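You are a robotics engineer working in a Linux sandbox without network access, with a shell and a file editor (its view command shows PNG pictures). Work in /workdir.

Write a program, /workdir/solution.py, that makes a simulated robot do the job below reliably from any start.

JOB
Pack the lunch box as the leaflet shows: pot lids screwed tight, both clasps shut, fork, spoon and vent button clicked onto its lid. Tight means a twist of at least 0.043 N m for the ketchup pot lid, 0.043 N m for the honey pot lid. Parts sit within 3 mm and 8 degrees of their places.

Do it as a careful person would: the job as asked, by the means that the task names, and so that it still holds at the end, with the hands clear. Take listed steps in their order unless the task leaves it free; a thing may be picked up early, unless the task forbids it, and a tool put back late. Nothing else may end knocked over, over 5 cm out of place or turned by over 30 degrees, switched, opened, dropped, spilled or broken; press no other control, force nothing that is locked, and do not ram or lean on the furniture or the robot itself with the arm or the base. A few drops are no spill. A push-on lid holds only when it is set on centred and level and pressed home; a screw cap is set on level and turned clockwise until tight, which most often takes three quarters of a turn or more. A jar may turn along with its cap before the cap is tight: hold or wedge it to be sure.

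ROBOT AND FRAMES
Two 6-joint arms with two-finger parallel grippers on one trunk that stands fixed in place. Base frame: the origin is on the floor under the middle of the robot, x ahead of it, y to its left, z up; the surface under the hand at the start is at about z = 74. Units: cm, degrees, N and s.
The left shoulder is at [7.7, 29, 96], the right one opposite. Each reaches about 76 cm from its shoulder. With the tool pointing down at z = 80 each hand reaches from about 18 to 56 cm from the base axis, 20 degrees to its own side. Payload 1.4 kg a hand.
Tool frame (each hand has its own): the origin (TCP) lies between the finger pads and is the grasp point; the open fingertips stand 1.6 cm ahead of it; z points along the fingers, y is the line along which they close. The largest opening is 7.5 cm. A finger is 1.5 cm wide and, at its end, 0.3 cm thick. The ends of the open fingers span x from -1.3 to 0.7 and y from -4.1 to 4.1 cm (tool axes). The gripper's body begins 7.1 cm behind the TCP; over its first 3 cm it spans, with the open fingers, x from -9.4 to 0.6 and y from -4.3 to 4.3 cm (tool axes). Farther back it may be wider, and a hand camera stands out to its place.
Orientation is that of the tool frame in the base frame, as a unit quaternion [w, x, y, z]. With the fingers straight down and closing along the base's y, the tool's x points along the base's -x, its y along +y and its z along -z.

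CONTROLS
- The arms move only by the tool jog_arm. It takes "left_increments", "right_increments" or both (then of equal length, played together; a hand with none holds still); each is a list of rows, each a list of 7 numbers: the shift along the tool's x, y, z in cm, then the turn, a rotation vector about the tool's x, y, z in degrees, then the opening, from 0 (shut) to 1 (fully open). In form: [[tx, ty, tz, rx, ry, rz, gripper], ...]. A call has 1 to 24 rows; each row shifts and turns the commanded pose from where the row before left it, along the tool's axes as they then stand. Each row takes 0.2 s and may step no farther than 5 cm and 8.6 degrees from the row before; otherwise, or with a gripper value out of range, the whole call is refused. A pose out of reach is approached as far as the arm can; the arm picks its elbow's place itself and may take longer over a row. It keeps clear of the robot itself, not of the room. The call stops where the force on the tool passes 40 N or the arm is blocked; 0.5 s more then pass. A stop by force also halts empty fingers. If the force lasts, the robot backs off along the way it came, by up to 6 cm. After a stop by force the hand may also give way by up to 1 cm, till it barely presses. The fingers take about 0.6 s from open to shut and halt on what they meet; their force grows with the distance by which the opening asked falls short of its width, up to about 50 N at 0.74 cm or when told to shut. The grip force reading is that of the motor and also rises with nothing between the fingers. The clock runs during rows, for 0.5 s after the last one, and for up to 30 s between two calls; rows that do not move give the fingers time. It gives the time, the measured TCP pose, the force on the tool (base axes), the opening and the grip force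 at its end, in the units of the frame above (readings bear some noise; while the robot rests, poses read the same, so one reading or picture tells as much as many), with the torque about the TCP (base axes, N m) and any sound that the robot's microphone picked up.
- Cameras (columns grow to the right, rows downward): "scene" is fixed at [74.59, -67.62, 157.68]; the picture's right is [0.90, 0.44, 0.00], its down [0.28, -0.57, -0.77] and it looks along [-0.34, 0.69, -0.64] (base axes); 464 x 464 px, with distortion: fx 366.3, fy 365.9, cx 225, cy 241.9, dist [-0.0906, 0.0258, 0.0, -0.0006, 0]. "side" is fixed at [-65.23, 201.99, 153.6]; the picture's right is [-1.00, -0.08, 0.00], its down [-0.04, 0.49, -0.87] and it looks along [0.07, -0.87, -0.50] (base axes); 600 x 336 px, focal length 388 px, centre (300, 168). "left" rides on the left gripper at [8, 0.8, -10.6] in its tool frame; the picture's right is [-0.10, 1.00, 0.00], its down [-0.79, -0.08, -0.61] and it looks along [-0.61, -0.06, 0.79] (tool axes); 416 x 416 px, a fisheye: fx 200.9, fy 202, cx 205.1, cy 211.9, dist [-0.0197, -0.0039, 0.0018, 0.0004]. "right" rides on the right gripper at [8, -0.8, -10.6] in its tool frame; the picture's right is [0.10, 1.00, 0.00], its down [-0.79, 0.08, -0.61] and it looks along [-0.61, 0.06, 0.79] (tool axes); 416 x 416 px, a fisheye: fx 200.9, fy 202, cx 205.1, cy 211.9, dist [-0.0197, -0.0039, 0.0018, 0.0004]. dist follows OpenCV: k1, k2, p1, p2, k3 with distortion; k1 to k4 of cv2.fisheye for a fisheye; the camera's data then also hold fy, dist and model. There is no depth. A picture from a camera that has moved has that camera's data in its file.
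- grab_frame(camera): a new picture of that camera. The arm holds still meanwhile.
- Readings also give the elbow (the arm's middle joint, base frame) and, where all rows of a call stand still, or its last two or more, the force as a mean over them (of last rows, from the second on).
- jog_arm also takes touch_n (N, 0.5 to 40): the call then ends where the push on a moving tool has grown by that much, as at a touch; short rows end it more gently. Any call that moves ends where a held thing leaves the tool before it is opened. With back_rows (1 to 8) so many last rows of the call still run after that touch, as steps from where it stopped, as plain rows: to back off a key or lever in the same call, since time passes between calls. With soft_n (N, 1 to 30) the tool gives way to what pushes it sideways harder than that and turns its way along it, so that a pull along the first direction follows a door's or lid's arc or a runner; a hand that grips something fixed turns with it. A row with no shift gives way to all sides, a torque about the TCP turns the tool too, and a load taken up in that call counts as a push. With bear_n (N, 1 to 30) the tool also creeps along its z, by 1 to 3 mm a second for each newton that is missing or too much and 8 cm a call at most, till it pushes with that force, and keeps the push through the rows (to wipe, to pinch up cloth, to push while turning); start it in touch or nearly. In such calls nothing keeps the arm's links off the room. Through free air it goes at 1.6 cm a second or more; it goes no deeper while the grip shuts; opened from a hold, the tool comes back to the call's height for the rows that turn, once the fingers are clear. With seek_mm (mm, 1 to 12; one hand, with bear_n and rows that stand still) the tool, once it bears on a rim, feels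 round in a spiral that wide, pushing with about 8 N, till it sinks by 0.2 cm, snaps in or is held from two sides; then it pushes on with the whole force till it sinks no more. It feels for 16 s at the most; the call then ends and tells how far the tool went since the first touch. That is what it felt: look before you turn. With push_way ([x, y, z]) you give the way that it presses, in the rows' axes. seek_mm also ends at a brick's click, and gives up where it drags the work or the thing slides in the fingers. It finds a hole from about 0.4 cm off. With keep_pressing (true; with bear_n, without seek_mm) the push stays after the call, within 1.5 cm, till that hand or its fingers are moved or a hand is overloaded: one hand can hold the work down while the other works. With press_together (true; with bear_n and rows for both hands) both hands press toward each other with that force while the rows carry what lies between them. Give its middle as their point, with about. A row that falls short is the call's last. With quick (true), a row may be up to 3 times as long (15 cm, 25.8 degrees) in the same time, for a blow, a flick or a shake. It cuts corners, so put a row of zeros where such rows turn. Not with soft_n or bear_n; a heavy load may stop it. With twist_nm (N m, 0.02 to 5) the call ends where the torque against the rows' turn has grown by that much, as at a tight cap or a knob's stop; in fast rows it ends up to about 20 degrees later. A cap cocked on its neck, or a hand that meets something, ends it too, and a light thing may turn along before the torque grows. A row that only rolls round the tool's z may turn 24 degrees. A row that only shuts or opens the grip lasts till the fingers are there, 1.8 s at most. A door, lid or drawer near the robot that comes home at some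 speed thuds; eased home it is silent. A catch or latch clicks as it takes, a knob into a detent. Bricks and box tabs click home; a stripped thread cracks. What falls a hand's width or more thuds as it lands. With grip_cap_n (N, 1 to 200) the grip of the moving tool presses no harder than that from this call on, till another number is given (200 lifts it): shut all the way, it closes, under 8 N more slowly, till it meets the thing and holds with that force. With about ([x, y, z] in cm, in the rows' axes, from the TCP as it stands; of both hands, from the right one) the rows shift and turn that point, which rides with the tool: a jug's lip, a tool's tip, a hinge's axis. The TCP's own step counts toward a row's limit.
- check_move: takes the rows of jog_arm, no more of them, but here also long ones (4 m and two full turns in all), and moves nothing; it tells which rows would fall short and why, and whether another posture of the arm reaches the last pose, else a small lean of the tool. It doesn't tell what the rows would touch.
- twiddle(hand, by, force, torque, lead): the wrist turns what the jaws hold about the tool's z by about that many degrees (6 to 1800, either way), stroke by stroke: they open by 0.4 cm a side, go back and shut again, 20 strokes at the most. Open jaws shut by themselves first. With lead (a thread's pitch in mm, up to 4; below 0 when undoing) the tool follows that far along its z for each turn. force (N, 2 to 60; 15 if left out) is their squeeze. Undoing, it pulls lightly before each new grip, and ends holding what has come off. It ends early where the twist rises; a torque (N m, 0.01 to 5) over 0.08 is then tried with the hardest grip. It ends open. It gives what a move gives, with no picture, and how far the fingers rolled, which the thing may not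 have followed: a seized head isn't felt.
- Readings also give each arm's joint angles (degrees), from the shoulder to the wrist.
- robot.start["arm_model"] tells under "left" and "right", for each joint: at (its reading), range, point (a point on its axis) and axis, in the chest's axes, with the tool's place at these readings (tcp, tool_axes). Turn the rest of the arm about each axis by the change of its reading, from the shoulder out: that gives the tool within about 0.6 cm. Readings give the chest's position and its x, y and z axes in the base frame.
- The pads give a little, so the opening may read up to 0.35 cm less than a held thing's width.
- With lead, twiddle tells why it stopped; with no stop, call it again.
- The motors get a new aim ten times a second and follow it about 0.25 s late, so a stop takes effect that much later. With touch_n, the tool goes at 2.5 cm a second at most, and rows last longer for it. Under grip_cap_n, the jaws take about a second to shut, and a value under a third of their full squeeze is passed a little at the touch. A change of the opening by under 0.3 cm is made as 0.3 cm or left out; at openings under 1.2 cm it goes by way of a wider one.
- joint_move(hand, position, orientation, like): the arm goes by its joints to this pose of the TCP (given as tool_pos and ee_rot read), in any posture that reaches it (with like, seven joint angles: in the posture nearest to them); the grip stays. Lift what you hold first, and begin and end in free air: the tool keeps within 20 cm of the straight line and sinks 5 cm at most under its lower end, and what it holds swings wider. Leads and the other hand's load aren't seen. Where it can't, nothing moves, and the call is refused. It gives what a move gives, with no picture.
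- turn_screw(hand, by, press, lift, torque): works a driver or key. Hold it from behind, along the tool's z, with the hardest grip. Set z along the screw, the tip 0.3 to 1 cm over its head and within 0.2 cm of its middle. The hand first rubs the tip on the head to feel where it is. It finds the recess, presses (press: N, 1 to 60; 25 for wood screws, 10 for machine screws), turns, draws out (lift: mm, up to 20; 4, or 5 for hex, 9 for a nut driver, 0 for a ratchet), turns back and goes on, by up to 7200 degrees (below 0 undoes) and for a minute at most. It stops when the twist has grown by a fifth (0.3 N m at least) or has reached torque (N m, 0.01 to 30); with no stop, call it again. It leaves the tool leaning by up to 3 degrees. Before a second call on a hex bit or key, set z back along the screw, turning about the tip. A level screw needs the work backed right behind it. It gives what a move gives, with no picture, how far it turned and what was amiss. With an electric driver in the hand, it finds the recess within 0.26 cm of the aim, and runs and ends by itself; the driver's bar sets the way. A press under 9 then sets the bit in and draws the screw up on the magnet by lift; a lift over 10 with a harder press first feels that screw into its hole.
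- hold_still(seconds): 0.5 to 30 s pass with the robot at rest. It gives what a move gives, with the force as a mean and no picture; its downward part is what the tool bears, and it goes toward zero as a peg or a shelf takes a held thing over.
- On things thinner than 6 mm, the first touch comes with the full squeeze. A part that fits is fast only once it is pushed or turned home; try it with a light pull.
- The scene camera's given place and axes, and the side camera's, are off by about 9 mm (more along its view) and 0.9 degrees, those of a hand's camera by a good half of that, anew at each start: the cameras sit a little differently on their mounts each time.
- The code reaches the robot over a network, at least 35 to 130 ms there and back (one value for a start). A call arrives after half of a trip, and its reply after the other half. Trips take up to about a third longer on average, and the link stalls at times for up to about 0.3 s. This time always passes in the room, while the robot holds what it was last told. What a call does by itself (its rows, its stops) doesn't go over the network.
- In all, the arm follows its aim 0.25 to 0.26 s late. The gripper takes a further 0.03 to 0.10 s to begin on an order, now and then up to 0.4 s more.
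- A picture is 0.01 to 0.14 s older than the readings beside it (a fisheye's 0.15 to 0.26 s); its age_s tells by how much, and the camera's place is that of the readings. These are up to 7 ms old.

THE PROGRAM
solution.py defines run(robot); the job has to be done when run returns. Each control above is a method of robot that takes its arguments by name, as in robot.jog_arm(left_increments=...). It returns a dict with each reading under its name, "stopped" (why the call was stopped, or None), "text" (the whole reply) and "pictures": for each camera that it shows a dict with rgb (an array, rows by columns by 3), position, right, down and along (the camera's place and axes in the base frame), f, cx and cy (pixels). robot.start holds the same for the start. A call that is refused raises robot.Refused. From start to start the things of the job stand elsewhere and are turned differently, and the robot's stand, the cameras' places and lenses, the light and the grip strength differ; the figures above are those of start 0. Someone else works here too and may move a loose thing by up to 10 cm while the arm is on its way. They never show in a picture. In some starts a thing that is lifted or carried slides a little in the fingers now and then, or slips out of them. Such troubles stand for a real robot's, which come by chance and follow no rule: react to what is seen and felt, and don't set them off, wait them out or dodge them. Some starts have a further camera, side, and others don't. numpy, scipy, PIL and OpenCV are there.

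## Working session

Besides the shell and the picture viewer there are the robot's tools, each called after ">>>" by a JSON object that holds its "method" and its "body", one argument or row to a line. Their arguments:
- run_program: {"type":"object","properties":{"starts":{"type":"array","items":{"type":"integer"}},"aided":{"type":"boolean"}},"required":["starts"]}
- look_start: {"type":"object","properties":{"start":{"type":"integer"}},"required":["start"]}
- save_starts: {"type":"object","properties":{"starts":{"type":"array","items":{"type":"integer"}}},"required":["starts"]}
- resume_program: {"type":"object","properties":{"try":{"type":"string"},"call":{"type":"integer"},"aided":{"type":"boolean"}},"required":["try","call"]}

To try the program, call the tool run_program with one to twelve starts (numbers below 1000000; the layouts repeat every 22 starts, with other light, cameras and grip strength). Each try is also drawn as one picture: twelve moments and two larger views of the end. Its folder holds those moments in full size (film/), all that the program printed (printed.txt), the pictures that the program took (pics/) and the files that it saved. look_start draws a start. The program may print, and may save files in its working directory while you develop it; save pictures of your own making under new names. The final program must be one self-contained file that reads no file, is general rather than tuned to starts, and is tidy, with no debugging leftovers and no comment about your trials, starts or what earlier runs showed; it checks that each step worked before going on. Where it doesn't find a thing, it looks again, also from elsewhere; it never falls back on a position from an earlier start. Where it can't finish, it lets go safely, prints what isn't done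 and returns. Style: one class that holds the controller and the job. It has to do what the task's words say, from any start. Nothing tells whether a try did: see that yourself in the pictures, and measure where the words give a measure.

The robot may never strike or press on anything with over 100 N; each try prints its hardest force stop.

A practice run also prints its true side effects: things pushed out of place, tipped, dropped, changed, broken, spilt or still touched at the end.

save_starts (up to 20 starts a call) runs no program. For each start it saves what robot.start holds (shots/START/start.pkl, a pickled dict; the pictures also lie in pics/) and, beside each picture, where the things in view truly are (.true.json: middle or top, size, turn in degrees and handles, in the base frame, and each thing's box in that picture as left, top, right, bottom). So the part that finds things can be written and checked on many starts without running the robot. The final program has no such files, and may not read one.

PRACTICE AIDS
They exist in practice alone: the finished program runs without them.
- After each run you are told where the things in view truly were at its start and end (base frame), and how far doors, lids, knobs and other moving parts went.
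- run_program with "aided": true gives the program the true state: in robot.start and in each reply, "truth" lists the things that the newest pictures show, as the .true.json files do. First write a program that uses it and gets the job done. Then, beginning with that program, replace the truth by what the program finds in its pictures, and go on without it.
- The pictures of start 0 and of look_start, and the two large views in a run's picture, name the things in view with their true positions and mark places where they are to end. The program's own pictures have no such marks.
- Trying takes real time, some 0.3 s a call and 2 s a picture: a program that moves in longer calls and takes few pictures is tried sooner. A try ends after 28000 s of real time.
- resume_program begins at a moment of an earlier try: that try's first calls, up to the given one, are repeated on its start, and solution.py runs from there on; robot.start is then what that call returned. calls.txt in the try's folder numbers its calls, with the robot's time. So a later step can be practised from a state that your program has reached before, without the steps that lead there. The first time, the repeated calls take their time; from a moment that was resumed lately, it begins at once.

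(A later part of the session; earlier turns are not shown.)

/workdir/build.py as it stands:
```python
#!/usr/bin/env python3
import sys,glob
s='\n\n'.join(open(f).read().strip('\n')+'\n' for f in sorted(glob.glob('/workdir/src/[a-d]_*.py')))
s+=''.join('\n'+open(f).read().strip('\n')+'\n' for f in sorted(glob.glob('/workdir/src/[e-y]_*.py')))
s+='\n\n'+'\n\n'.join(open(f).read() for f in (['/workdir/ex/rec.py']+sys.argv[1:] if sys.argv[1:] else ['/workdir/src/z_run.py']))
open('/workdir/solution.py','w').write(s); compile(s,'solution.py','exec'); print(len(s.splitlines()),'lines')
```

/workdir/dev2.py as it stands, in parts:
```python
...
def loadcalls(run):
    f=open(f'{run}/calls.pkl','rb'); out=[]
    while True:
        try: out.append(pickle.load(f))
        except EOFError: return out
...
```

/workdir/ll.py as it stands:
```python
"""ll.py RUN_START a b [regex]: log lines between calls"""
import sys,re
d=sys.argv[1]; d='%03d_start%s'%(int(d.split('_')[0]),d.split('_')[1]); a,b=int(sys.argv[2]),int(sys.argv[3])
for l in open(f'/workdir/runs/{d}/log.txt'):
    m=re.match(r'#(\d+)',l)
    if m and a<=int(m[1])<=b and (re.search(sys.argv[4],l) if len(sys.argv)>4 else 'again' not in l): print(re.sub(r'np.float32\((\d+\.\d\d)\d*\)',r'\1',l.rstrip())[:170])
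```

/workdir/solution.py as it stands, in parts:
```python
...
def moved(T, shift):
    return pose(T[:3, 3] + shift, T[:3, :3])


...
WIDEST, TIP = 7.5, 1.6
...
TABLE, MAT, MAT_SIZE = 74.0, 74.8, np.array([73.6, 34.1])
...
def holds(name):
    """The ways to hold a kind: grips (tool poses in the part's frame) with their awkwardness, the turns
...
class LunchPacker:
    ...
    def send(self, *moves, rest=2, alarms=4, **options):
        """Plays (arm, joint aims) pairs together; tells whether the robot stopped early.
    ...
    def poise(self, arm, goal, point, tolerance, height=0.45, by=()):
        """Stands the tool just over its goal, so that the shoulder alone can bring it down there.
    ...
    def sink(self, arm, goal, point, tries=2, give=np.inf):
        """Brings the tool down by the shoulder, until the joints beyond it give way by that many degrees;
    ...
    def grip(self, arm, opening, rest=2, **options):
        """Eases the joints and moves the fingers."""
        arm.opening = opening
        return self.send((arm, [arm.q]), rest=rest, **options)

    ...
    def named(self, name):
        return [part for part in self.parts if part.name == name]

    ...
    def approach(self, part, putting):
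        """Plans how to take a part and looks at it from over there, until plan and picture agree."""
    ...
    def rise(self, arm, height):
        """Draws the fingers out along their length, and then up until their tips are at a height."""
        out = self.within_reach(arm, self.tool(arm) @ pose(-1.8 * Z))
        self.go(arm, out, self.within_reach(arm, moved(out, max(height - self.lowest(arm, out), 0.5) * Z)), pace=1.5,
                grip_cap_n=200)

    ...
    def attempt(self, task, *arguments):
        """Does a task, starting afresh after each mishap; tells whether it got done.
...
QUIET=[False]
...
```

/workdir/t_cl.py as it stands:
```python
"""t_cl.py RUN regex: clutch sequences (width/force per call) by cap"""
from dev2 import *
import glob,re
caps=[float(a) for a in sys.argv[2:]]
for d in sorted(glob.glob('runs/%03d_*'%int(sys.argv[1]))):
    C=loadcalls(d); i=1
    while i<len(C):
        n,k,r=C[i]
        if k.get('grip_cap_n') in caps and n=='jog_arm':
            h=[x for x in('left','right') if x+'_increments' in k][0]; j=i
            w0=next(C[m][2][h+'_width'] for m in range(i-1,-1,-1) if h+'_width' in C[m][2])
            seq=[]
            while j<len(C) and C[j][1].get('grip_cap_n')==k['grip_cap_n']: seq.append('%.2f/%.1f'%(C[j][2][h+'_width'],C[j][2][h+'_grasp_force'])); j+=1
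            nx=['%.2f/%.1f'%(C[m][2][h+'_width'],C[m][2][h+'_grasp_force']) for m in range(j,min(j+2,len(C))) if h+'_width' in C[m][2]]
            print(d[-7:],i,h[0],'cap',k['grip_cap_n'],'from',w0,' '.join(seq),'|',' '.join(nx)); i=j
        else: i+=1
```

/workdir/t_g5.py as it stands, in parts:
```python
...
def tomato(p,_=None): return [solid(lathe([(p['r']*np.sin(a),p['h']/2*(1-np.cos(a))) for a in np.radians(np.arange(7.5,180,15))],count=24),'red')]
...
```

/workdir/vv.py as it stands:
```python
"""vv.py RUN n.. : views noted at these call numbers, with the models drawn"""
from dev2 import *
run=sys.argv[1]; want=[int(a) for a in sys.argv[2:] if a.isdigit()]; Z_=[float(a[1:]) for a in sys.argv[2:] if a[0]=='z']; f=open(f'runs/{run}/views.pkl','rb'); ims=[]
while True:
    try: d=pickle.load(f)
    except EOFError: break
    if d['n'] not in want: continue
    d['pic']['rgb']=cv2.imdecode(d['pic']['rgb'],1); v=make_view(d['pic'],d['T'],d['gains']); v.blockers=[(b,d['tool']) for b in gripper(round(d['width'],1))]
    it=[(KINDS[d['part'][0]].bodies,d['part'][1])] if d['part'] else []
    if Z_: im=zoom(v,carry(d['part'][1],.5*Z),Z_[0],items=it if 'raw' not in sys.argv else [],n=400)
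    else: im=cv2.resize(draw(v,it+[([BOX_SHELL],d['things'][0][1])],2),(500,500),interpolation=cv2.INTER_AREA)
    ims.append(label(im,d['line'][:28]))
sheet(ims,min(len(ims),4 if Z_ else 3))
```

```bash
cd /workdir && python3 vv.py 050_start15 376 377 439; python3 ll.py 50_15 448 900 '.' | cut -c1-170 | head -20; python3 - <<'E'
from dev2 import *
C=loadcalls('runs/050_start15'); last={}
for i,(n,k,rep) in enumerate(C):
    if i>700: break
    L=[t for t in rep.get('truth') or [] if 'bread' in t['name'] or 'sandw' in t['name']]
    for t in L:
        cur=np.r_[t['centre'],t['yaw'],t['tilt']]
        if (t['name'] not in last or np.abs(cur-last[t['name']])[:3].max()>.5) and (i==0 or i>370): print(i,t['name'],cur)
        last[t['name']]=cur
E
```

```text
#497 found bread [38.1 -41.6 75.5] 0.37
#497 PLAN bread right 1.46 21.00 1.50
#499 locate bread [1.29 .09 -.64 .01 .32 .24] 0.12 0.41 0.26
#499 TROUBLE the bread is not where it was locate:1657 < approach:1743 < pick:1752 < fetch:1859 < put:1883
#549 found bread [37.3 -43.0 74.4] 0.48
#549 PLAN bread right 1.47 21.00 1.50
#551 locate bread [0.58 .76 .34 10.6 1.38 .18] 24.07 0.36 0.32
#551 TROUBLE the bread is not where it was locate:1657 < approach:1743 < pick:1752 < fetch:1859 < put:1883
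#601 found bread [38.2 -42.9 74.6] 0.47
#601 PLAN bread right 1.48 21.00 1.50
#603 locate bread [1.15 .82 .24 -2.89 -4.06 -3.08] 19.17 0.43 0.36
#603 TROUBLE the bread is not where it was locate:1657 < approach:1743 < pick:1752 < fetch:1859 < put:1883
#653 found bread [38.1 -43.0 74.6] 0.39
#653 PLAN bread right 1.47 21.00 1.50
#655 locate bread [1.00 .89 .17 .15 -4.31 -1.94] 18.72 0.42 0.29
#655 TROUBLE the bread is not where it was locate:1657 < approach:1743 < pick:1752 < fetch:1859 < put:1883
#655 SAVED bread
0 egg bread finger [ 39.8 -30.1  75.6 -85.    0. ]
0 egg bread finger [ 37.1 -40.3  75.6 -74.    0. ]
371 egg bread finger [ 40.5   8.7  77.4 -90.    0. ]
371 egg bread finger [ 37.1 -40.3  75.6 -74.    0. ]
372 egg bread finger [ 40.5   8.7  77.4 -90.    0. ]
372 egg bread finger [ 37.1 -40.3  75.6 -74.    0. ]
373 egg bread finger [ 40.5   8.7  77.4 -90.    0. ]
373 egg bread finger [ 37.1 -40.3  75.6 -74.    0. ]
374 egg bread finger [ 40.5   8.7  77.4 -90.    0. ]
374 egg bread finger [ 37.1 -40.3  75.6 -74.    0. ]
375 egg bread finger [ 40.5   8.7  77.4 -90.    0. ]
375 egg bread finger [ 37.1 -40.3  75.6 -74.    0. ]
376 egg bread finger [ 40.5   8.7  77.4 -90.    0. ]
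376 egg bread finger [ 37.1 -40.3  75.6 -74.    0. ]
377 egg bread finger [ 40.5   8.7  77.4 -90.    0. ]
377 egg bread finger [ 37.1 -40.3  75.6 -74.    0. ]
378 egg bread finger [ 40.5   8.7  77.4 -90.    0. ]
378 egg bread finger [ 37.1 -40.9  76.1 -71.   36. ]
379 egg bread finger [ 40.5   8.7  77.4 -90.    0. ]
379 egg bread finger [ 37.2 -41.1  76.1 -72.   39. ]
380 egg bread finger [ 40.5   8.7  77.4 -90.    0. ]
380 egg bread finger [ 37.2 -41.1  76.1 -72.   40. ]
381 egg bread finger [ 40.5   8.7  77.4 -90.    0. ]
381 egg bread finger [ 37.2 -41.1  76.1 -72.   41. ]
382 egg bread finger [ 40.5   8.7  77.4 -90.    0. ]
382 egg bread finger [ 37.2 -41.1  76.1 -72.   42. ]
383 egg bread finger [ 40.5   8.8  77.4 -90.    0. ]
383 egg bread finger [ 37.2 -41.1  76.2 -72.   43. ]
384 egg bread finger [ 40.5   8.8  77.4 -90.    0. ]
384 egg bread finger [ 37.4 -41.7  76.3 -69.   71. ]
385 egg bread finger [ 40.5   8.8  77.4 -90.    0. ]
385 egg bread finger [ 37.4 -41.6  76.3 -72.   67. ]
386 egg bread finger [ 40.5   8.8  77.4 -90.    0. ]
386 egg bread finger [ 37.4 -41.6  76.3 -72.   67. ]
387 egg bread finger [ 40.5   8.8  77.4 -90.    0. ]
387 egg bread finger [ 37.7 -41.6  75.6 -88.   32. ]
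388 egg bread finger [ 40.5   8.8  77.4 -90.    0. ]
388 egg bread finger [ 37.7 -41.6  75.6 -88.   32. ]
389 egg bread finger [ 40.5   8.8  77.4 -90.    0. ]
389 egg bread finger [ 37.7 -41.6  75.6 -88.   32. ]
390 egg bread finger [ 40.5   8.8  77.4 -90.    0. ]
390 egg bread finger [ 37.7 -41.6  75.6 -88.   32. ]
391 egg bread finger [ 40.5   8.8  77.4 -90.    0. ]
391 egg bread finger [ 37.7 -41.6  75.6 -88.   32. ]
392 egg bread finger [ 40.5   8.8  77.4 -90.    0. ]
392 egg bread finger [ 37.7 -41.6  75.6 -88.   32. ]
393 egg bread finger [ 40.5   8.8  77.4 -90.    0. ]
393 egg bread finger [ 37.7 -41.6  75.6 -88.   32. ]
394 egg bread finger [ 40.5   8.8  77.4 -90.    0. ]
394 egg bread finger [ 37.7 -41.6  75.6 -88.   32. ]
395 egg bread finger [ 40.5   8.8  77.4 -90.    0. ]
395 egg bread finger [ 37.7 -41.6  75.6 -88.   32. ]
396 egg bread finger [ 40.5   8.8  77.4 -90.    0. ]
396 egg bread finger [ 37.7 -41.6  75.6 -88.   32. ]
397 egg bread finger [ 40.5   8.8  77.4 -90.    0. ]
397 egg bread finger [ 37.7 -41.6  75.6 -88.   32. ]
398 egg bread finger [ 40.5   8.8  77.4 -90.    0. ]
398 egg bread finger [ 37.7 -41.6  75.6 -88.   32. ]
399 egg bread finger [ 40.5   8.8  77.4 -90.    0. ]
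399 egg bread finger [ 37.7 -41.6  75.6 -88.   32. ]
400 egg bread finger [ 40.5   8.8  77.4 -90.    0. ]
400 egg bread finger [ 37.7 -41.6  75.6 -88.   32. ]
401 egg bread finger [ 40.5   8.8  77.4 -90.    0. ]
401 egg bread finger [ 37.7 -41.6  75.6 -88.   32. ]
402 egg bread finger [ 40.5   8.8  77.4 -90.    0. ]
402 egg bread finger [ 37.7 -41.6  75.6 -88.   32. ]
403 egg bread finger [ 40.5   8.8  77.4 -90.    0. ]
403 egg bread finger [ 37.7 -41.6  75.6 -88.   32. ]
404 egg bread finger [ 40.5   8.8  77.4 -90.    0. ]
404 egg bread finger [ 37.7 -41.6  75.6 -88.   32. ]
405 egg bread finger [ 40.5   8.8  77.4 -90.    0. ]
405 egg bread finger [ 37.7 -41.6  75.6 -88.   32. ]
406 egg bread finger [ 40.5   8.8  77.4 -90.    0. ]
406 egg bread finger [ 37.7 -41.6  75.6 -88.   32. ]
407 egg bread finger [ 40.5   8.8  77.4 -90.    0. ]
407 egg bread finger [ 37.7 -41.6  75.6 -88.   32. ]
408 egg bread finger [ 40.5   8.8  77.4 -90.    0. ]
408 egg bread finger [ 37.7 -41.6  75.6 -88.   32. ]
409 egg bread finger [ 40.5   8.8  77.4 -90.    0. ]
409 egg bread finger [ 37.7 -41.6  75.6 -88.   32. ]
410 egg bread finger [ 40.5   8.8  77.4 -90.    0. ]
410 egg bread finger [ 37.7 -41.6  75.6 -88.   32. ]
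411 egg bread finger [ 40.5   8.8  77.4 -90.    0. ]
411 egg bread finger [ 37.7 -41.6  75.6 -88.   32. ]
412 egg bread finger [ 40.5   8.8  77.4 -90.    0. ]
412 egg bread finger [ 37.7 -41.6  75.6 -88.   32. ]
413 egg bread finger [ 40.5   8.8  77.4 -90.    0. ]
413 egg bread finger [ 37.7 -41.6  75.6 -88.   32. ]
414 egg bread finger [ 40.5   8.8  77.4 -90.    0. ]
414 egg bread finger [ 37.7 -41.6  75.6 -88.   32. ]
415 egg bread finger [ 40.5   8.8  77.4 -90.    0. ]
415 egg bread finger [ 37.7 -41.6  75.6 -88.   32. ]
416 egg bread finger [ 40.5   8.8  77.4 -90.    0. ]
416 egg bread finger [ 37.7 -41.6  75.6 -88.   32. ]
417 egg bread finger [ 40.5   8.8  77.4 -90.    0. ]
417 egg bread finger [ 37.7 -41.6  75.6 -88.   32. ]
418 egg bread finger [ 40.5   8.8  77.4 -90.    0. ]
418 egg bread finger [ 37.7 -41.6  75.6 -88.   32. ]
419 egg bread finger [ 40.5   8.8  77.4 -90.    0. ]
419 egg bread finger [ 37.7 -41.6  75.6 -88.   32. ]
420 egg bread finger [ 40.5   8.8  77.4 -90.    0. ]
420 egg bread finger [ 37.7 -41.6  75.6 -88.   32. ]
421 egg bread finger [ 40.5   8.8  77.4 -90.    0. ]
421 egg bread finger [ 37.7 -41.6  75.6 -88.   32. ]
422 egg bread finger [ 40.5   8.8  77.4 -90.    0. ]
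422 egg bread finger [ 37.7 -41.6  75.6 -88.   32. ]
423 egg bread finger [ 40.5   8.8  77.4 -90.    0. ]
423 egg bread finger [ 37.7 -41.6  75.6 -88.   32. ]
424 egg bread finger [ 40.5   8.8  77.4 -90.    0. ]
424 egg bread finger [ 37.7 -41.6  75.6 -88.   32. ]
425 egg bread finger [ 40.5   8.8  77.4 -90.    0. ]
425 egg bread finger [ 37.7 -41.6  75.6 -88.   32. ]
426 egg bread finger [ 40.5   8.8  77.4 -90.    0. ]
426 egg bread finger [ 37.7 -41.6  75.6 -88.   32. ]
427 egg bread finger [ 40.5   8.8  77.4 -90.    0. ]
427 egg bread finger [ 37.7 -41.6  75.6 -88.   32. ]
428 egg bread finger [ 40.5   8.8  77.4 -90.    0. ]
428 egg bread finger [ 37.7 -41.6  75.6 -88.   32. ]
429 egg bread finger [ 40.5   8.8  77.4 -90.    0. ]
429 egg bread finger [ 37.7 -41.6  75.6 -88.   32. ]
430 egg bread finger [ 40.5   8.8  77.4 -90.    0. ]
430 egg bread finger [ 37.7 -41.6  75.6 -88.   32. ]
431 egg bread finger [ 40.5   8.8  77.4 -90.    0. ]
431 egg bread finger [ 37.7 -41.6  75.6 -88.   32. ]
432 egg bread finger [ 40.5   8.8  77.4 -90.    0. ]
432 egg bread finger [ 37.7 -41.6  75.6 -88.   32. ]
433 egg bread finger [ 40.5   8.8  77.4 -90.    0. ]
433 egg bread finger [ 37.7 -41.6  75.6 -88.   32. ]
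434 egg bread finger [ 40.5   8.8  77.4 -90.    0. ]
434 egg bread finger [ 37.7 -41.6  75.6 -88.   32. ]
435 egg bread finger [ 40.5   8.8  77.4 -90.    0. ]
435 egg bread finger [ 37.7 -41.6  75.6 -88.   32. ]
436 egg bread finger [ 40.5   8.8  77.4 -90.    0. ]
436 egg bread finger [ 37.7 -41.6  75.6 -88.   32. ]
437 egg bread finger [ 40.5   8.8  77.4 -90.    0. ]
437 egg bread finger [ 37.7 -41.6  75.6 -88.   32. ]
438 egg bread finger [ 40.5   8.8  77.4 -90.    0. ]
438 egg bread finger [ 37.7 -41.6  75.6 -88.   32. ]
439 egg bread finger [ 40.5   8.8  77.4 -90.    0. ]
439 egg bread finger [ 37.7 -41.6  75.6 -88.   32. ]
440 egg bread finger [ 40.5   8.8  77.4 -90.    0. ]
440 egg bread finger [ 37.9 -42.5  75.8  73.   90. ]
441 egg bread finger [ 40.5   8.8  77.4 -90.    0. ]
441 egg bread finger [ 37.9 -42.4  75.8 -87.   90. ]
442 egg bread finger [ 40.5   8.8  77.4 -90.    0. ]
442 egg bread finger [  37.9  -42.4   75.8 -106.    90. ]
443 egg bread finger [ 40.5   8.8  77.4 -90.    0. ]
443 egg bread finger [ 37.9 -42.3  75.8 -88.   90. ]
444 egg bread finger [ 40.5   8.8  77.4 -90.    0. ]
444 egg bread finger [ 38.  -42.4  75.9  93.  101. ]
445 egg bread finger [ 40.5   8.8  77.4 -90.    0. ]
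445 egg bread finger [ 38.  -42.5  75.9  93.  101. ]
446 egg bread finger [ 40.5   8.8  77.4 -90.    0. ]
446 egg bread finger [ 37.9 -42.2  75.8 -89.   87. ]
447 egg bread finger [ 40.5   8.8  77.4 -90.    0. ]
447 egg bread finger [ 37.9 -42.4  75.8 -88.   90. ]
448 egg bread finger [ 40.5   8.8  77.4 -90.    0. ]
448 egg bread finger [ 37.9 -42.4  75.8 -88.   90. ]
449 egg bread finger [ 40.5   8.8  77.4 -90.    0. ]
449 egg bread finger [ 37.9 -42.4  75.8 -88.   90. ]
450 egg bread finger [ 40.5   8.8  77.4 -90.    0. ]
450 egg bread finger [ 37.9 -42.4  75.8 -88.   90. ]
451 egg bread finger [ 40.5   8.8  77.4 -90.    0. ]
451 egg bread finger [ 37.9 -42.4  75.8 -88.   90. ]
452 egg bread finger [ 40.5   8.8  77.4 -90.    0. ]
452 egg bread finger [ 37.9 -42.4  75.8 -88.   90. ]
453 egg bread finger [ 40.5   8.8  77.4 -90.    0. ]
453 egg bread finger [ 37.9 -42.4  75.8 -88.   90. ]
454 egg bread finger [ 40.5   8.8  77.4 -90.    0. ]
454 egg bread finger [ 37.9 -42.4  75.8 -88.   90. ]
455 egg bread finger [ 40.5   8.8  77.4 -90.    0. ]
455 egg bread finger [ 37.9 -42.4  75.8 -88.   90. ]
456 egg bread finger [ 40.5   8.8  77.4 -90.    0. ]
456 egg bread finger [ 37.9 -42.4  75.8 -88.   90. ]
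457 egg bread finger [ 40.5   8.8  77.4 -90.    0. ]
457 egg bread finger [ 37.9 -42.4  75.8 -88.   90. ]
458 egg bread finger [ 40.5   8.8  77.4 -90.    0. ]
458 egg bread finger [ 37.9 -42.4  75.8 -88.   90. ]
459 egg bread finger [ 40.5   8.8  77.4 -90.    0. ]
459 egg bread finger [ 37.9 -42.4  75.8 -88.   90. ]
460 egg bread finger [ 40.5   8.8  77.4 -90.    0. ]
460 egg bread finger [ 37.9 -42.4  75.8 -88.   90. ]
461 egg bread finger [ 40.5   8.8  77.4 -90.    0. ]
461 egg bread finger [ 37.9 -42.4  75.8 -88.   90. ]
462 egg bread finger [ 40.5   8.8  77.4 -90.    0. ]
462 egg bread finger [ 37.9 -42.4  75.8 -88.   90. ]
463 egg bread finger [ 40.5   8.8  77.4 -90.    0. ]
463 egg bread finger [ 37.9 -42.4  75.8 -88.   90. ]
464 egg bread finger [ 40.5   8.8  77.4 -90.    0. ]
464 egg bread finger [ 37.9 -42.4  75.8 -88.   90. ]
465 egg bread finger [ 40.5   8.8  77.4 -90.    0. ]
465 egg bread finger [ 37.9 -42.4  75.8 -88.   90. ]
466 egg bread finger [ 40.5   8.8  77.4 -90.    0. ]
466 egg bread finger [ 37.9 -42.4  75.8 -88.   90. ]
467 egg bread finger [ 40.5   8.8  77.4 -90.    0. ]
467 egg bread finger [ 37.9 -42.4  75.8 -88.   90. ]
468 egg bread finger [ 40.5   8.8  77.4 -90.    0. ]
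468 egg bread finger [ 37.9 -42.4  75.8 -88.   90. ]
469 egg bread finger [ 40.5   8.8  77.4 -90.    0. ]
469 egg bread finger [ 37.9 -42.4  75.8 -88.   90. ]
470 egg bread finger [ 40.5   8.8  77.4 -90.    0. ]
470 egg bread finger [ 37.9 -42.4  75.8 -88.   90. ]
471 egg bread finger [ 40.5   8.8  77.4 -90.    0. ]
471 egg bread finger [ 37.9 -42.4  75.8 -88.   90. ]
472 egg bread finger [ 40.5   8.8  77.4 -90.    0. ]
472 egg bread finger [ 37.9 -42.4  75.8 -88.   90. ]
473 egg bread finger [ 40.5   8.8  77.4 -90.    0. ]
473 egg bread finger [ 37.9 -42.4  75.8 -88.   90. ]
474 egg bread finger [ 40.5   8.8  77.4 -90.    0. ]
474 egg bread finger [ 37.9 -42.4  75.8 -88.   90. ]
475 egg bread finger [ 40.5   8.8  77.4 -90.    0. ]
475 egg bread finger [ 37.9 -42.4  75.8 -88.   90. ]
476 egg bread finger [ 40.5   8.8  77.4 -90.    0. ]
476 egg bread finger [ 37.9 -42.4  75.8 -88.   90. ]
477 egg bread finger [ 40.5   8.8  77.4 -90.    0. ]
477 egg bread finger [ 37.9 -42.4  75.8 -88.   90. ]
478 egg bread finger [ 40.5   8.8  77.4 -90.    0. ]
478 egg bread finger [ 37.9 -42.4  75.8 -88.   90. ]
479 egg bread finger [ 40.5   8.8  77.4 -90.    0. ]
479 egg bread finger [ 37.9 -42.4  75.8 -88.   90. ]
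480 egg bread finger [ 40.5   8.8  77.4 -90.    0. ]
480 egg bread finger [ 37.9 -42.4  75.8 -88.   90. ]
481 egg bread finger [ 40.5   8.8  77.4 -90.    0. ]
481 egg bread finger [ 37.9 -42.4  75.8 -88.   90. ]
482 egg bread finger [ 40.5   8.8  77.4 -90.    0. ]
482 egg bread finger [ 37.9 -42.4  75.8 -88.   90. ]
483 egg bread finger [ 40.5   8.8  77.4 -90.    0. ]
483 egg bread finger [ 37.9 -42.4  75.8 -88.   90. ]
484 egg bread finger [ 40.5   8.8  77.4 -90.    0. ]
484 egg bread finger [ 37.9 -42.4  75.8 -88.   90. ]
485 egg bread finger [ 40.5   8.8  77.4 -90.    0. ]
485 egg bread finger [ 37.9 -42.4  75.8 -88.   90. ]
486 egg bread finger [ 40.5   8.8  77.4 -90.    0. ]
486 egg bread finger [ 37.9 -42.4  75.8 -88.   90. ]
487 egg bread finger [ 40.5   8.8  77.4 -90.    0. ]
487 egg bread finger [ 37.9 -42.4  75.8 -88.   90. ]
488 egg bread finger [ 40.5   8.8  77.4 -90.    0. ]
488 egg bread finger [ 37.9 -42.4  75.8 -88.   90. ]
489 egg bread finger [ 40.5   8.8  77.4 -90.    0. ]
489 egg bread finger [ 37.9 -42.4  75.8 -88.   90. ]
490 egg bread finger [ 40.5   8.8  77.4 -90.    0. ]
490 egg bread finger [ 37.9 -42.4  75.8 -88.   90. ]
491 egg bread finger [ 40.5   8.8  77.4 -90.    0. ]
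491 egg bread finger [ 37.9 -42.4  75.8 -88.   90. ]
492 egg bread finger [ 40.5   8.8  77.4 -90.    0. ]
492 egg bread finger [ 37.9 -42.4  75.8 -88.   90. ]
493 egg bread finger [ 40.5   8.8  77.4 -90.    0. ]
493 egg bread finger [ 37.9 -42.4  75.8 -88.   90. ]
494 egg bread finger [ 40.5   8.8  77.4 -90.    0. ]
494 egg bread finger [ 37.9 -42.4  75.8 -88.   90. ]
495 egg bread finger [ 40.5   8.8  77.4 -90.    0. ]
495 egg bread finger [ 37.9 -42.4  75.8 -88.   90. ]
496 egg bread finger [ 40.5   8.8  77.4 -90.    0. ]
496 egg bread finger [ 37.9 -42.4  75.8 -88.   90. ]
497 egg bread finger [ 40.5   8.8  77.4 -90.    0. ]
497 egg bread finger [ 37.9 -42.4  75.8 -88.   90. ]
498 egg bread finger [ 40.5   8.8  77.4 -90.    0. ]
498 egg bread finger [ 37.9 -42.4  75.8 -88.   90. ]
499 egg bread finger [ 40.5   8.8  77.4 -90.    0. ]
499 egg bread finger [ 37.9 -42.4  75.8 -88.   90. ]
500 egg bread finger [ 40.5   8.8  77.4 -90.    0. ]
500 egg bread finger [ 37.9 -42.4  75.8 -88.   90. ]
501 egg bread finger [ 40.5   8.8  77.4 -90.    0. ]
501 egg bread finger [ 37.9 -42.4  75.8 -88.   90. ]
< truncated lines 282-315 >
...gg bread finger [ 37.9 -42.4  75.8 -88.   90. ]
519 egg bread finger [ 40.5   8.8  77.4 -90.    0. ]
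519 egg bread finger [ 37.9 -42.4  75.8 -88.   90. ]
520 egg bread finger [ 40.5   8.8  77.4 -90.    0. ]
520 egg bread finger [ 37.9 -42.4  75.8 -88.   90. ]
521 egg bread finger [ 40.5   8.8  77.4 -90.    0. ]
521 egg bread finger [ 37.9 -42.4  75.8 -88.   90. ]
522 egg bread finger [ 40.5   8.8  77.4 -90.    0. ]
522 egg bread finger [ 37.9 -42.4  75.8 -88.   90. ]
523 egg bread finger [ 40.5   8.8  77.4 -90.    0. ]
523 egg bread finger [ 37.9 -42.4  75.8 -88.   90. ]
524 egg bread finger [ 40.5   8.8  77.4 -90.    0. ]
524 egg bread finger [ 37.9 -42.4  75.8 -88.   90. ]
525 egg bread finger [ 40.5   8.8  77.4 -90.    0. ]
525 egg bread finger [ 37.9 -42.4  75.8 -88.   90. ]
526 egg bread finger [ 40.5   8.8  77.4 -90.    0. ]
526 egg bread finger [ 37.9 -42.4  75.8 -88.   90. ]
527 egg bread finger [ 40.5   8.8  77.4 -90.    0. ]
527 egg bread finger [ 37.9 -42.4  75.8 -88.   90. ]
528 egg bread finger [ 40.5   8.8  77.4 -90.    0. ]
528 egg bread finger [ 37.9 -42.4  75.8 -88.   90. ]
529 egg bread finger [ 40.5   8.8  77.4 -90.    0. ]
529 egg bread finger [ 37.9 -42.4  75.8 -88.   90. ]
530 egg bread finger [ 40.5   8.8  77.4 -90.    0. ]
530 egg bread finger [ 37.9 -42.4  75.8 -88.   90. ]
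531 egg bread finger [ 40.5   8.8  77.4 -90.    0. ]
531 egg bread finger [ 37.9 -42.4  75.8 -88.   90. ]
532 egg bread finger [ 40.5   8.8  77.4 -90.    0. ]
532 egg bread finger [ 37.9 -42.4  75.8 -88.   90. ]
533 egg bread finger [ 40.5   8.8  77.4 -90.    0. ]
533 egg bread finger [ 37.9 -42.4  75.8 -88.   90. ]
534 egg bread finger [ 40.5   8.8  77.4 -90.    0. ]
534 egg bread finger [ 37.9 -42.4  75.8 -88.   90. ]
535 egg bread finger [ 40.5   8.8  77.4 -90.    0. ]
535 egg bread finger [ 37.9 -42.4  75.8 -88.   90. ]
536 egg bread finger [ 40.5   8.8  77.4 -90.    0. ]
536 egg bread finger [ 37.9 -42.4  75.8 -88.   90. ]
537 egg bread finger [ 40.5   8.8  77.4 -90.    0. ]
537 egg bread finger [ 37.9 -42.4  75.8 -88.   90. ]
538 egg bread finger [ 40.5   8.8  77.4 -90.    0. ]
538 egg bread finger [ 37.9 -42.4  75.8 -88.   90. ]
539 egg bread finger [ 40.5   8.8  77.4 -90.    0. ]
539 egg bread finger [ 37.9 -42.4  75.8 -88.   90. ]
540 egg bread finger [ 40.5   8.8  77.4 -90.    0. ]
540 egg bread finger [ 37.9 -42.4  75.8 -88.   90. ]
541 egg bread finger [ 40.5   8.8  77.4 -90.    0. ]
541 egg bread finger [ 37.9 -42.4  75.8 -88.   90. ]
542 egg bread finger [ 40.5   8.8  77.4 -90.    0. ]
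542 egg bread finger [ 37.9 -42.4  75.8 -88.   90. ]
543 egg bread finger [ 40.5   8.8  77.4 -90.    0. ]
543 egg bread finger [ 37.9 -42.4  75.8 -88.   90. ]
544 egg bread finger [ 40.5   8.8  77.4 -90.    0. ]
544 egg bread finger [ 37.9 -42.4  75.8 -88.   90. ]
545 egg bread finger [ 40.5   8.8  77.4 -90.    0. ]
545 egg bread finger [ 37.9 -42.4  75.8 -88.   90. ]
546 egg bread finger [ 40.5   8.8  77.4 -90.    0. ]
546 egg bread finger [ 37.9 -42.4  75.8 -88.   90. ]
547 egg bread finger [ 40.5   8.8  77.4 -90.    0. ]
547 egg bread finger [ 37.9 -42.4  75.8 -88.   90. ]
548 egg bread finger [ 40.5   8.8  77.4 -90.    0. ]
548 egg bread finger [ 37.9 -42.4  75.8 -88.   90. ]
549 egg bread finger [ 40.5   8.8  77.4 -90.    0. ]
549 egg bread finger [ 37.9 -42.4  75.8 -88.   90. ]
550 egg bread finger [ 40.5   8.8  77.4 -90.    0. ]
550 egg bread finger [ 37.9 -42.4  75.8 -88.   90. ]
551 egg bread finger [ 40.5   8.8  77.4 -90.    0. ]
551 egg bread finger [ 37.9 -42.4  75.8 -88.   90. ]
552 egg bread finger [ 40.5   8.8  77.4 -90.    0. ]
552 egg bread finger [ 37.9 -42.4  75.8 -88.   90. ]
553 egg bread finger [ 40.5   8.8  77.4 -90.    0. ]
553 egg bread finger [ 37.9 -42.4  75.8 -88.   90. ]
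554 egg bread finger [ 40.5   8.8  77.4 -90.    0. ]
554 egg bread finger [ 37.9 -42.4  75.8 -88.   90. ]
555 egg bread finger [ 40.5   8.8  77.4 -90.    0. ]
555 egg bread finger [ 37.9 -42.4  75.8 -88.   90. ]
556 egg bread finger [ 40.5   8.8  77.4 -90.    0. ]
556 egg bread finger [ 37.9 -42.4  75.8 -88.   90. ]
557 egg bread finger [ 40.5   8.8  77.4 -90.    0. ]
557 egg bread finger [ 37.9 -42.4  75.8 -88.   90. ]
558 egg bread finger [ 40.5   8.8  77.4 -90.    0. ]
558 egg bread finger [ 37.9 -42.4  75.8 -88.   90. ]
559 egg bread finger [ 40.5   8.8  77.4 -90.    0. ]
559 egg bread finger [ 37.9 -42.4  75.8 -88.   90. ]
560 egg bread finger [ 40.5   8.8  77.4 -90.    0. ]
560 egg bread finger [ 37.9 -42.4  75.8 -88.   90. ]
561 egg bread finger [ 40.5   8.8  77.4 -90.    0. ]
561 egg bread finger [ 37.9 -42.4  75.8 -88.   90. ]
562 egg bread finger [ 40.5   8.8  77.4 -90.    0. ]
562 egg bread finger [ 37.9 -42.4  75.8 -88.   90. ]
563 egg bread finger [ 40.5   8.8  77.4 -90.    0. ]
563 egg bread finger [ 37.9 -42.4  75.8 -88.   90. ]
564 egg bread finger [ 40.5   8.8  77.4 -90.    0. ]
564 egg bread finger [ 37.9 -42.4  75.8 -88.   90. ]
565 egg bread finger [ 40.5   8.8  77.4 -90.    0. ]
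565 egg bread finger [ 37.9 -42.4  75.8 -88.   90. ]
566 egg bread finger [ 40.5   8.8  77.4 -90.    0. ]
566 egg bread finger [ 37.9 -42.4  75.8 -88.   90. ]
567 egg bread finger [ 40.5   8.8  77.4 -90.    0. ]
567 egg bread finger [ 37.9 -42.4  75.8 -88.   90. ]
568 egg bread finger [ 40.5   8.8  77.4 -90.    0. ]
568 egg bread finger [ 37.9 -42.4  75.8 -88.   90. ]
569 egg bread finger [ 40.5   8.8  77.4 -90.    0. ]
569 egg bread finger [ 37.9 -42.4  75.8 -88.   90. ]
570 egg bread finger [ 40.5   8.8  77.4 -90.    0. ]
570 egg bread finger [ 37.9 -42.4  75.8 -88.   90. ]
571 egg bread finger [ 40.5   8.8  77.4 -90.    0. ]
571 egg bread finger [ 37.9 -42.4  75.8 -88.   90. ]
572 egg bread finger [ 40.5   8.8  77.4 -90.    0. ]
572 egg bread finger [ 37.9 -42.4  75.8 -88.   90. ]
573 egg bread finger [ 40.5   8.8  77.4 -90.    0. ]
573 egg bread finger [ 37.9 -42.4  75.8 -88.   90. ]
574 egg bread finger [ 40.5   8.8  77.4 -90.    0. ]
574 egg bread finger [ 37.9 -42.4  75.8 -88.   90. ]
575 egg bread finger [ 40.5   8.8  77.4 -90.    0. ]
575 egg bread finger [ 37.9 -42.4  75.8 -88.   90. ]
576 egg bread finger [ 40.5   8.8  77.4 -90.    0. ]
576 egg bread finger [ 37.9 -42.4  75.8 -88.   90. ]
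577 egg bread finger [ 40.5   8.8  77.4 -90.    0. ]
577 egg bread finger [ 37.9 -42.4  75.8 -88.   90. ]
578 egg bread finger [ 40.5   8.8  77.4 -90.    0. ]
578 egg bread finger [ 37.9 -42.4  75.8 -88.   90. ]
579 egg bread finger [ 40.5   8.8  77.4 -90.    0. ]
579 egg bread finger [ 37.9 -42.4  75.8 -88.   90. ]
580 egg bread finger [ 40.5   8.8  77.4 -90.    0. ]
580 egg bread finger [ 37.9 -42.4  75.8 -88.   90. ]
581 egg bread finger [ 40.5   8.8  77.4 -90.    0. ]
581 egg bread finger [ 37.9 -42.4  75.8 -88.   90. ]
582 egg bread finger [ 40.5   8.8  77.4 -90.    0. ]
582 egg bread finger [ 37.9 -42.4  75.8 -88.   90. ]
583 egg bread finger [ 40.5   8.8  77.4 -90.    0. ]
583 egg bread finger [ 37.9 -42.4  75.8 -88.   90. ]
584 egg bread finger [ 40.5   8.8  77.4 -90.    0. ]
584 egg bread finger [ 37.9 -42.4  75.8 -88.   90. ]
585 egg bread finger [ 40.5   8.8  77.4 -90.    0. ]
585 egg bread finger [ 37.9 -42.4  75.8 -88.   90. ]
586 egg bread finger [ 40.5   8.8  77.4 -90.    0. ]
586 egg bread finger [ 37.9 -42.4  75.8 -88.   90. ]
587 egg bread finger [ 40.5   8.8  77.4 -90.    0. ]
587 egg bread finger [ 37.9 -42.4  75.8 -88.   90. ]
588 egg bread finger [ 40.5   8.8  77.4 -90.    0. ]
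588 egg bread finger [ 37.9 -42.4  75.8 -88.   90. ]
589 egg bread finger [ 40.5   8.8  77.4 -90.    0. ]
589 egg bread finger [ 37.9 -42.4  75.8 -88.   90. ]
590 egg bread finger [ 40.5   8.8  77.4 -90.    0. ]
590 egg bread finger [ 37.9 -42.4  75.8 -88.   90. ]
591 egg bread finger [ 40.5   8.8  77.4 -90.    0. ]
591 egg bread finger [ 37.9 -42.4  75.8 -88.   90. ]
592 egg bread finger [ 40.5   8.8  77.4 -90.    0. ]
592 egg bread finger [ 37.9 -42.4  75.8 -88.   90. ]
593 egg bread finger [ 40.5   8.8  77.4 -90.    0. ]
593 egg bread finger [ 37.9 -42.4  75.8 -88.   90. ]
594 egg bread finger [ 40.5   8.8  77.4 -90.    0. ]
594 egg bread finger [ 37.9 -42.4  75.8 -88.   90. ]
595 egg bread finger [ 40.5   8.8  77.4 -90.    0. ]
595 egg bread finger [ 37.9 -42.4  75.8 -88.   90. ]
596 egg bread finger [ 40.5   8.8  77.4 -90.    0. ]
596 egg bread finger [ 37.9 -42.4  75.8 -88.   90. ]
597 egg bread finger [ 40.5   8.8  77.4 -90.    0. ]
597 egg bread finger [ 37.9 -42.4  75.8 -88.   90. ]
598 egg bread finger [ 40.5   8.8  77.4 -90.    0. ]
598 egg bread finger [ 37.9 -42.4  75.8 -88.   90. ]
599 egg bread finger [ 40.5   8.8  77.4 -90.    0. ]
599 egg bread finger [ 37.9 -42.4  75.8 -88.   90. ]
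600 egg bread finger [ 40.5   8.8  77.4 -90.    0. ]
600 egg bread finger [ 37.9 -42.4  75.8 -88.   90. ]
601 egg bread finger [ 40.5   8.8  77.4 -90.    0. ]
601 egg bread finger [ 37.9 -42.4  75.8 -88.   90. ]
602 egg bread finger [ 40.5   8.8  77.4 -90.    0. ]
602 egg bread finger [ 37.9 -42.4  75.8 -88.   90. ]
603 egg bread finger [ 40.5   8.8  77.4 -90.    0. ]
603 egg bread finger [ 37.9 -42.4  75.8 -88.   90. ]
604 egg bread finger [ 40.5   8.8  77.4 -90.    0. ]
604 egg bread finger [ 37.9 -42.4  75.8 -88.   90. ]
605 egg bread finger [ 40.5   8.8  77.4 -90.    0. ]
605 egg bread finger [ 37.9 -42.4  75.8 -88.   90. ]
606 egg bread finger [ 40.5   8.8  77.4 -90.    0. ]
606 egg bread finger [ 37.9 -42.4  75.8 -88.   90. ]
607 egg bread finger [ 40.5   8.8  77.4 -90.    0. ]
607 egg bread finger [ 37.9 -42.4  75.8 -88.   90. ]
608 egg bread finger [ 40.5   8.8  77.4 -90.    0. ]
608 egg bread finger [ 37.9 -42.4  75.8 -88.   90. ]
609 egg bread finger [ 40.5   8.8  77.4 -90.    0. ]
609 egg bread finger [ 37.9 -42.4  75.8 -88.   90. ]
610 egg bread finger [ 40.5   8.8  77.4 -90.    0. ]
610 egg bread finger [ 37.9 -42.4  75.8 -88.   90. ]
611 egg bread finger [ 40.5   8.8  77.4 -90.    0. ]
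611 egg bread finger [ 37.9 -42.4  75.8 -88.   90. ]
612 egg bread finger [ 40.5   8.8  77.4 -90.    0. ]
612 egg bread finger [ 37.9 -42.4  75.8 -88.   90. ]
613 egg bread finger [ 40.5   8.8  77.4 -90.    0. ]
613 egg bread finger [ 37.9 -42.4  75.8 -88.   90. ]
614 egg bread finger [ 40.5   8.8  77.4 -90.    0. ]
614 egg bread finger [ 37.9 -42.4  75.8 -88.   90. ]
615 egg bread finger [ 40.5   8.8  77.4 -90.    0. ]
615 egg bread finger [ 37.9 -42.4  75.8 -88.   90. ]
616 egg bread finger [ 40.5   8.8  77.4 -90.    0. ]
616 egg bread finger [ 37.9 -42.4  75.8 -88.   90. ]
617 egg bread finger [ 40.5   8.8  77.4 -90.    0. ]
617 egg bread finger [ 37.9 -42.4  75.8 -88.   90. ]
618 egg bread finger [ 40.5   8.8  77.4 -90.    0. ]
618 egg bread finger [ 37.9 -42.4  75.8 -88.   90. ]
619 egg bread finger [ 40.5   8.8  77.4 -90.    0. ]
619 egg bread finger [ 37.9 -42.4  75.8 -88.   90. ]
620 egg bread finger [ 40.5   8.8  77.4 -90.    0. ]
620 egg bread finger [ 37.9 -42.4  75.8 -88.   90. ]
621 egg bread finger [ 40.5   8.8  77.4 -90.    0. ]
621 egg bread finger [ 37.9 -42.4  75.8 -88.   90. ]
622 egg bread finger [ 40.5   8.8  77.4 -90.    0. ]
622 egg bread finger [ 37.9 -42.4  75.8 -88.   90. ]
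623 egg bread finger [ 40.5   8.8  77.4 -90.    0. ]
623 egg bread finger [ 37.9 -42.4  75.8 -88.   90. ]
624 egg bread finger [ 40.5   8.8  77.4 -90.    0. ]
624 egg bread finger [ 37.9 -42.4  75.8 -88.   90. ]
625 egg bread finger [ 40.5   8.8  77.4 -90.    0. ]
625 egg bread finger [ 37.9 -42.4  75.8 -88.   90. ]
626 egg bread finger [ 40.5   8.8  77.4 -90.    0. ]
626 egg bread finger [ 37.9 -42.4  75.8 -88.   90. ]
627 egg bread finger [ 40.5   8.8  77.4 -90.    0. ]
627 egg bread finger [ 37.9 -42.4  75.8 -88.   90. ]
628 egg bread finger [ 40.5   8.8  77.4 -90.    0. ]
628 egg bread finger [ 37.9 -42.4  75.8 -88.   90. ]
629 egg bread finger [ 40.5   8.8  77.4 -90.    0. ]
629 egg bread finger [ 37.9 -42.4  75.8 -88.   90. ]
630 egg bread finger [ 40.5   8.8  77.4 -90.    0. ]
630 egg bread finger [ 37.9 -42.4  75.8 -88.   90. ]
631 egg bread finger [ 40.5   8.8  77.4 -90.    0. ]
631 egg bread finger [ 37.9 -42.4  75.8 -88.   90. ]
632 egg bread finger [ 40.5   8.8  77.4 -90.    0. ]
632 egg bread finger [ 37.9 -42.4  75.8 -88.   90. ]
633 egg bread finger [ 40.5   8.8  77.4 -90.    0. ]
633 egg bread finger [ 37.9 -42.4  75.8 -88.   90. ]
634 egg bread finger [ 40.5   8.8  77.4 -90.    0. ]
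634 egg bread finger [ 37.9 -42.4  75.8 -88.   90. ]
635 egg bread finger [ 40.5   8.8  77.4 -90.    0. ]
635 egg bread finger [ 37.9 -42.4  75.8 -88.   90. ]
636 egg bread finger [ 40.5   8.8  77.4 -90.    0. ]
636 egg bread finger [ 37.9 -42.4  75.8 -88.   90. ]
637 egg bread finger [ 40.5   8.8  77.4 -90.    0. ]
637 egg bread finger [ 37.9 -42.4  75.8 -88.   90. ]
638 egg bread finger [ 40.5   8.8  77.4 -90.    0. ]
638 egg bread finger [ 37.9 -42.4  75.8 -88.   90. ]
639 egg bread finger [ 40.5   8.8  77.4 -90.    0. ]
639 egg bread finger [ 37.9 -42.4  75.8 -88.   90. ]
640 egg bread finger [ 40.5   8.8  77.4 -90.    0. ]
640 egg bread finger [ 37.9 -42.4  75.8 -88.   90. ]
641 egg bread finger [ 40.5   8.8  77.4 -90.    0. ]
641 egg bread finger [ 37.9 -42.4  75.8 -88.   90. ]
642 egg bread finger [ 40.5   8.8  77.4 -90.    0. ]
642 egg bread finger [ 37.9 -42.4  75.8 -88.   90. ]
643 egg bread finger [ 40.5   8.8  77.4 -90.    0. ]
643 egg bread finger [ 37.9 -42.4  75.8 -88.   90. ]
644 egg bread finger [ 40.5   8.8  77.4 -90.    0. ]
644 egg bread finger [ 37.9 -42.4  75.8 -88.   90. ]
645 egg bread finger [ 40.5   8.8  77.4 -90.    0. ]
645 egg bread finger [ 37.9 -42.4  75.8 -88.   90. ]
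646 egg bread finger [ 40.5   8.8  77.4 -90.    0. ]
646 egg bread finger [ 37.9 -42.4  75.8 -88.   90. ]
647 egg bread finger [ 40.5   8.8  77.4 -90.    0. ]
647 egg bread finger [ 37.9 -42.4  75.8 -88.   90. ]
648 egg bread finger [ 40.5   8.8  77.4 -90.    0. ]
648 egg bread finger [ 37.9 -42.4  75.8 -88.   90. ]
649 egg bread finger [ 40.5   8.8  77.4 -90.    0. ]
649 egg bread finger [ 37.9 -42.4  75.8 -88.   90. ]
650 egg bread finger [ 40.5   8.8  77.4 -90.    0. ]
650 egg bread finger [ 37.9 -42.4  75.8 -88.   90. ]
651 egg bread finger [ 40.5   8.8  77.4 -90.    0. ]
651 egg bread finger [ 37.9 -42.4  75.8 -88.   90. ]
652 egg bread finger [ 40.5   8.8  77.4 -90.    0. ]
652 egg bread finger [ 37.9 -42.4  75.8 -88.   90. ]
653 egg bread finger [ 40.5   8.8  77.4 -90.    0. ]
653 egg bread finger [ 37.9 -42.4  75.8 -88.   90. ]
654 egg bread finger [ 40.5   8.8  77.4 -90.    0. ]
654 egg bread finger [ 37.9 -42.4  75.8 -88.   90. ]
655 egg bread finger [ 40.5   8.8  77.4 -90.    0. ]
655 egg bread finger [ 37.9 -42.4  75.8 -88.   90. ]
656 egg bread finger [ 40.5   8.8  77.4 -90.    0. ]
656 egg bread finger [ 37.9 -42.4  75.8 -88.   90. ]
657 egg bread finger [ 40.5   8.8  77.4 -90.    0. ]
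657 egg bread finger [ 37.9 -42.4  75.8 -88.   90. ]
658 egg bread finger [ 40.5   8.8  77.4 -90.    0. ]
658 egg bread finger [ 37.9 -42.4  75.8 -88.   90. ]
659 egg bread finger [ 40.5   8.8  77.4 -90.    0. ]
659 egg bread finger [ 37.9 -42.4  75.8 -88.   90. ]
```

View /workdir/v/a.png

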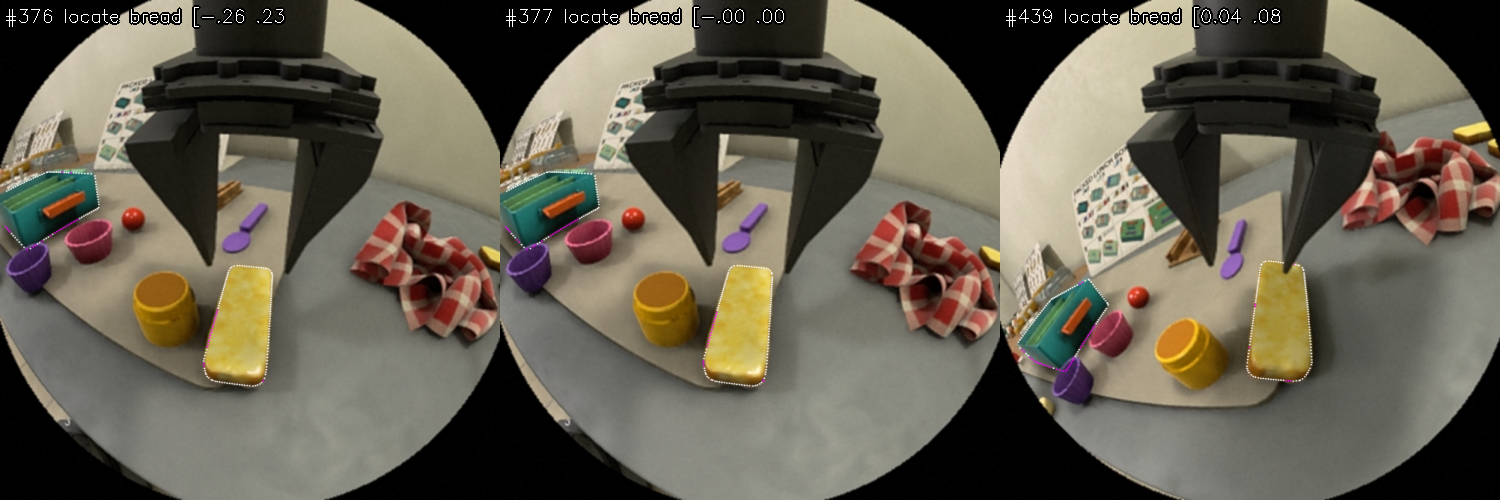

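```bash
cd /workdir && cp -r src src_ctx12_start
grep -h PLAN runs/0{38,40,50}_*/log.txt | awk '{r=$NF; if (r<0.45) {n=$3" "$4; c[n]++}; t++} END{for(k in c) printf "%s:%d  ",k,c[k]; print "of",t}'
cat > ex/g4.py <<'E'
@guarded
def run(p):
    QUIET[0]=True; S=int(os.getcwd().split('start')[-1])
    p.attempt(p.survey)
    for name,w,n in (('tomato',2.92,24),('cheese',3.3,8),('bread',3.5,8)):
        part=p.named(name)[0]; ways=holds(name)
        plan=p.approach(part,np.zeros((2,len(ways.grips),1))); arm=plan.arm; wide=arm.opening
        goal=part.T@ways.tools[plan.grip,plan.take]
        p.poise(arm,goal,TIP*Z,.15,.35,by=[moved(goal,2*Z)]); p.sink(arm,goal,TIP*Z,4); o=[]
        def rd(): return '%.2f/%.1f%s'%(arm.width,p.reply[arm.hand+'_grasp_force'],'L' if p.reply['stopped'] else '')
        for k in range(n):
            p.grip(arm,w+.2,3,grip_cap_n=1)
            if S%2: arm.opening=0
            else: arm.opening=w-.14
            p.send((arm,[arm.q]),rest=4,alarms=0,grip_cap_n=1); a=rd()
            p.send((arm,[arm.q]),rest=2,alarms=0,grip_cap_n=1); b=rd()
            o.append(a if a[:4]==b[:4] and 'L' not in b else a+'>'+b)
            p.grip(arm,w+.6,2)
        print(name,'shut' if S%2 else 'step',' '.join(o))
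        p.grip(arm,wide); p.rise(arm,MAT+8)
E
./build.py ex/g4.py && tail -3 solution.py
```

```text
honey pot:1  bread right:3  ice pack:1  pink cup:6  vent button:1  of 450
2265 lines
            p.grip(arm,w+.6,2)
        print(name,'shut' if S%2 else 'step',' '.join(o))
        p.grip(arm,wide); p.rise(arm,MAT+8)
```

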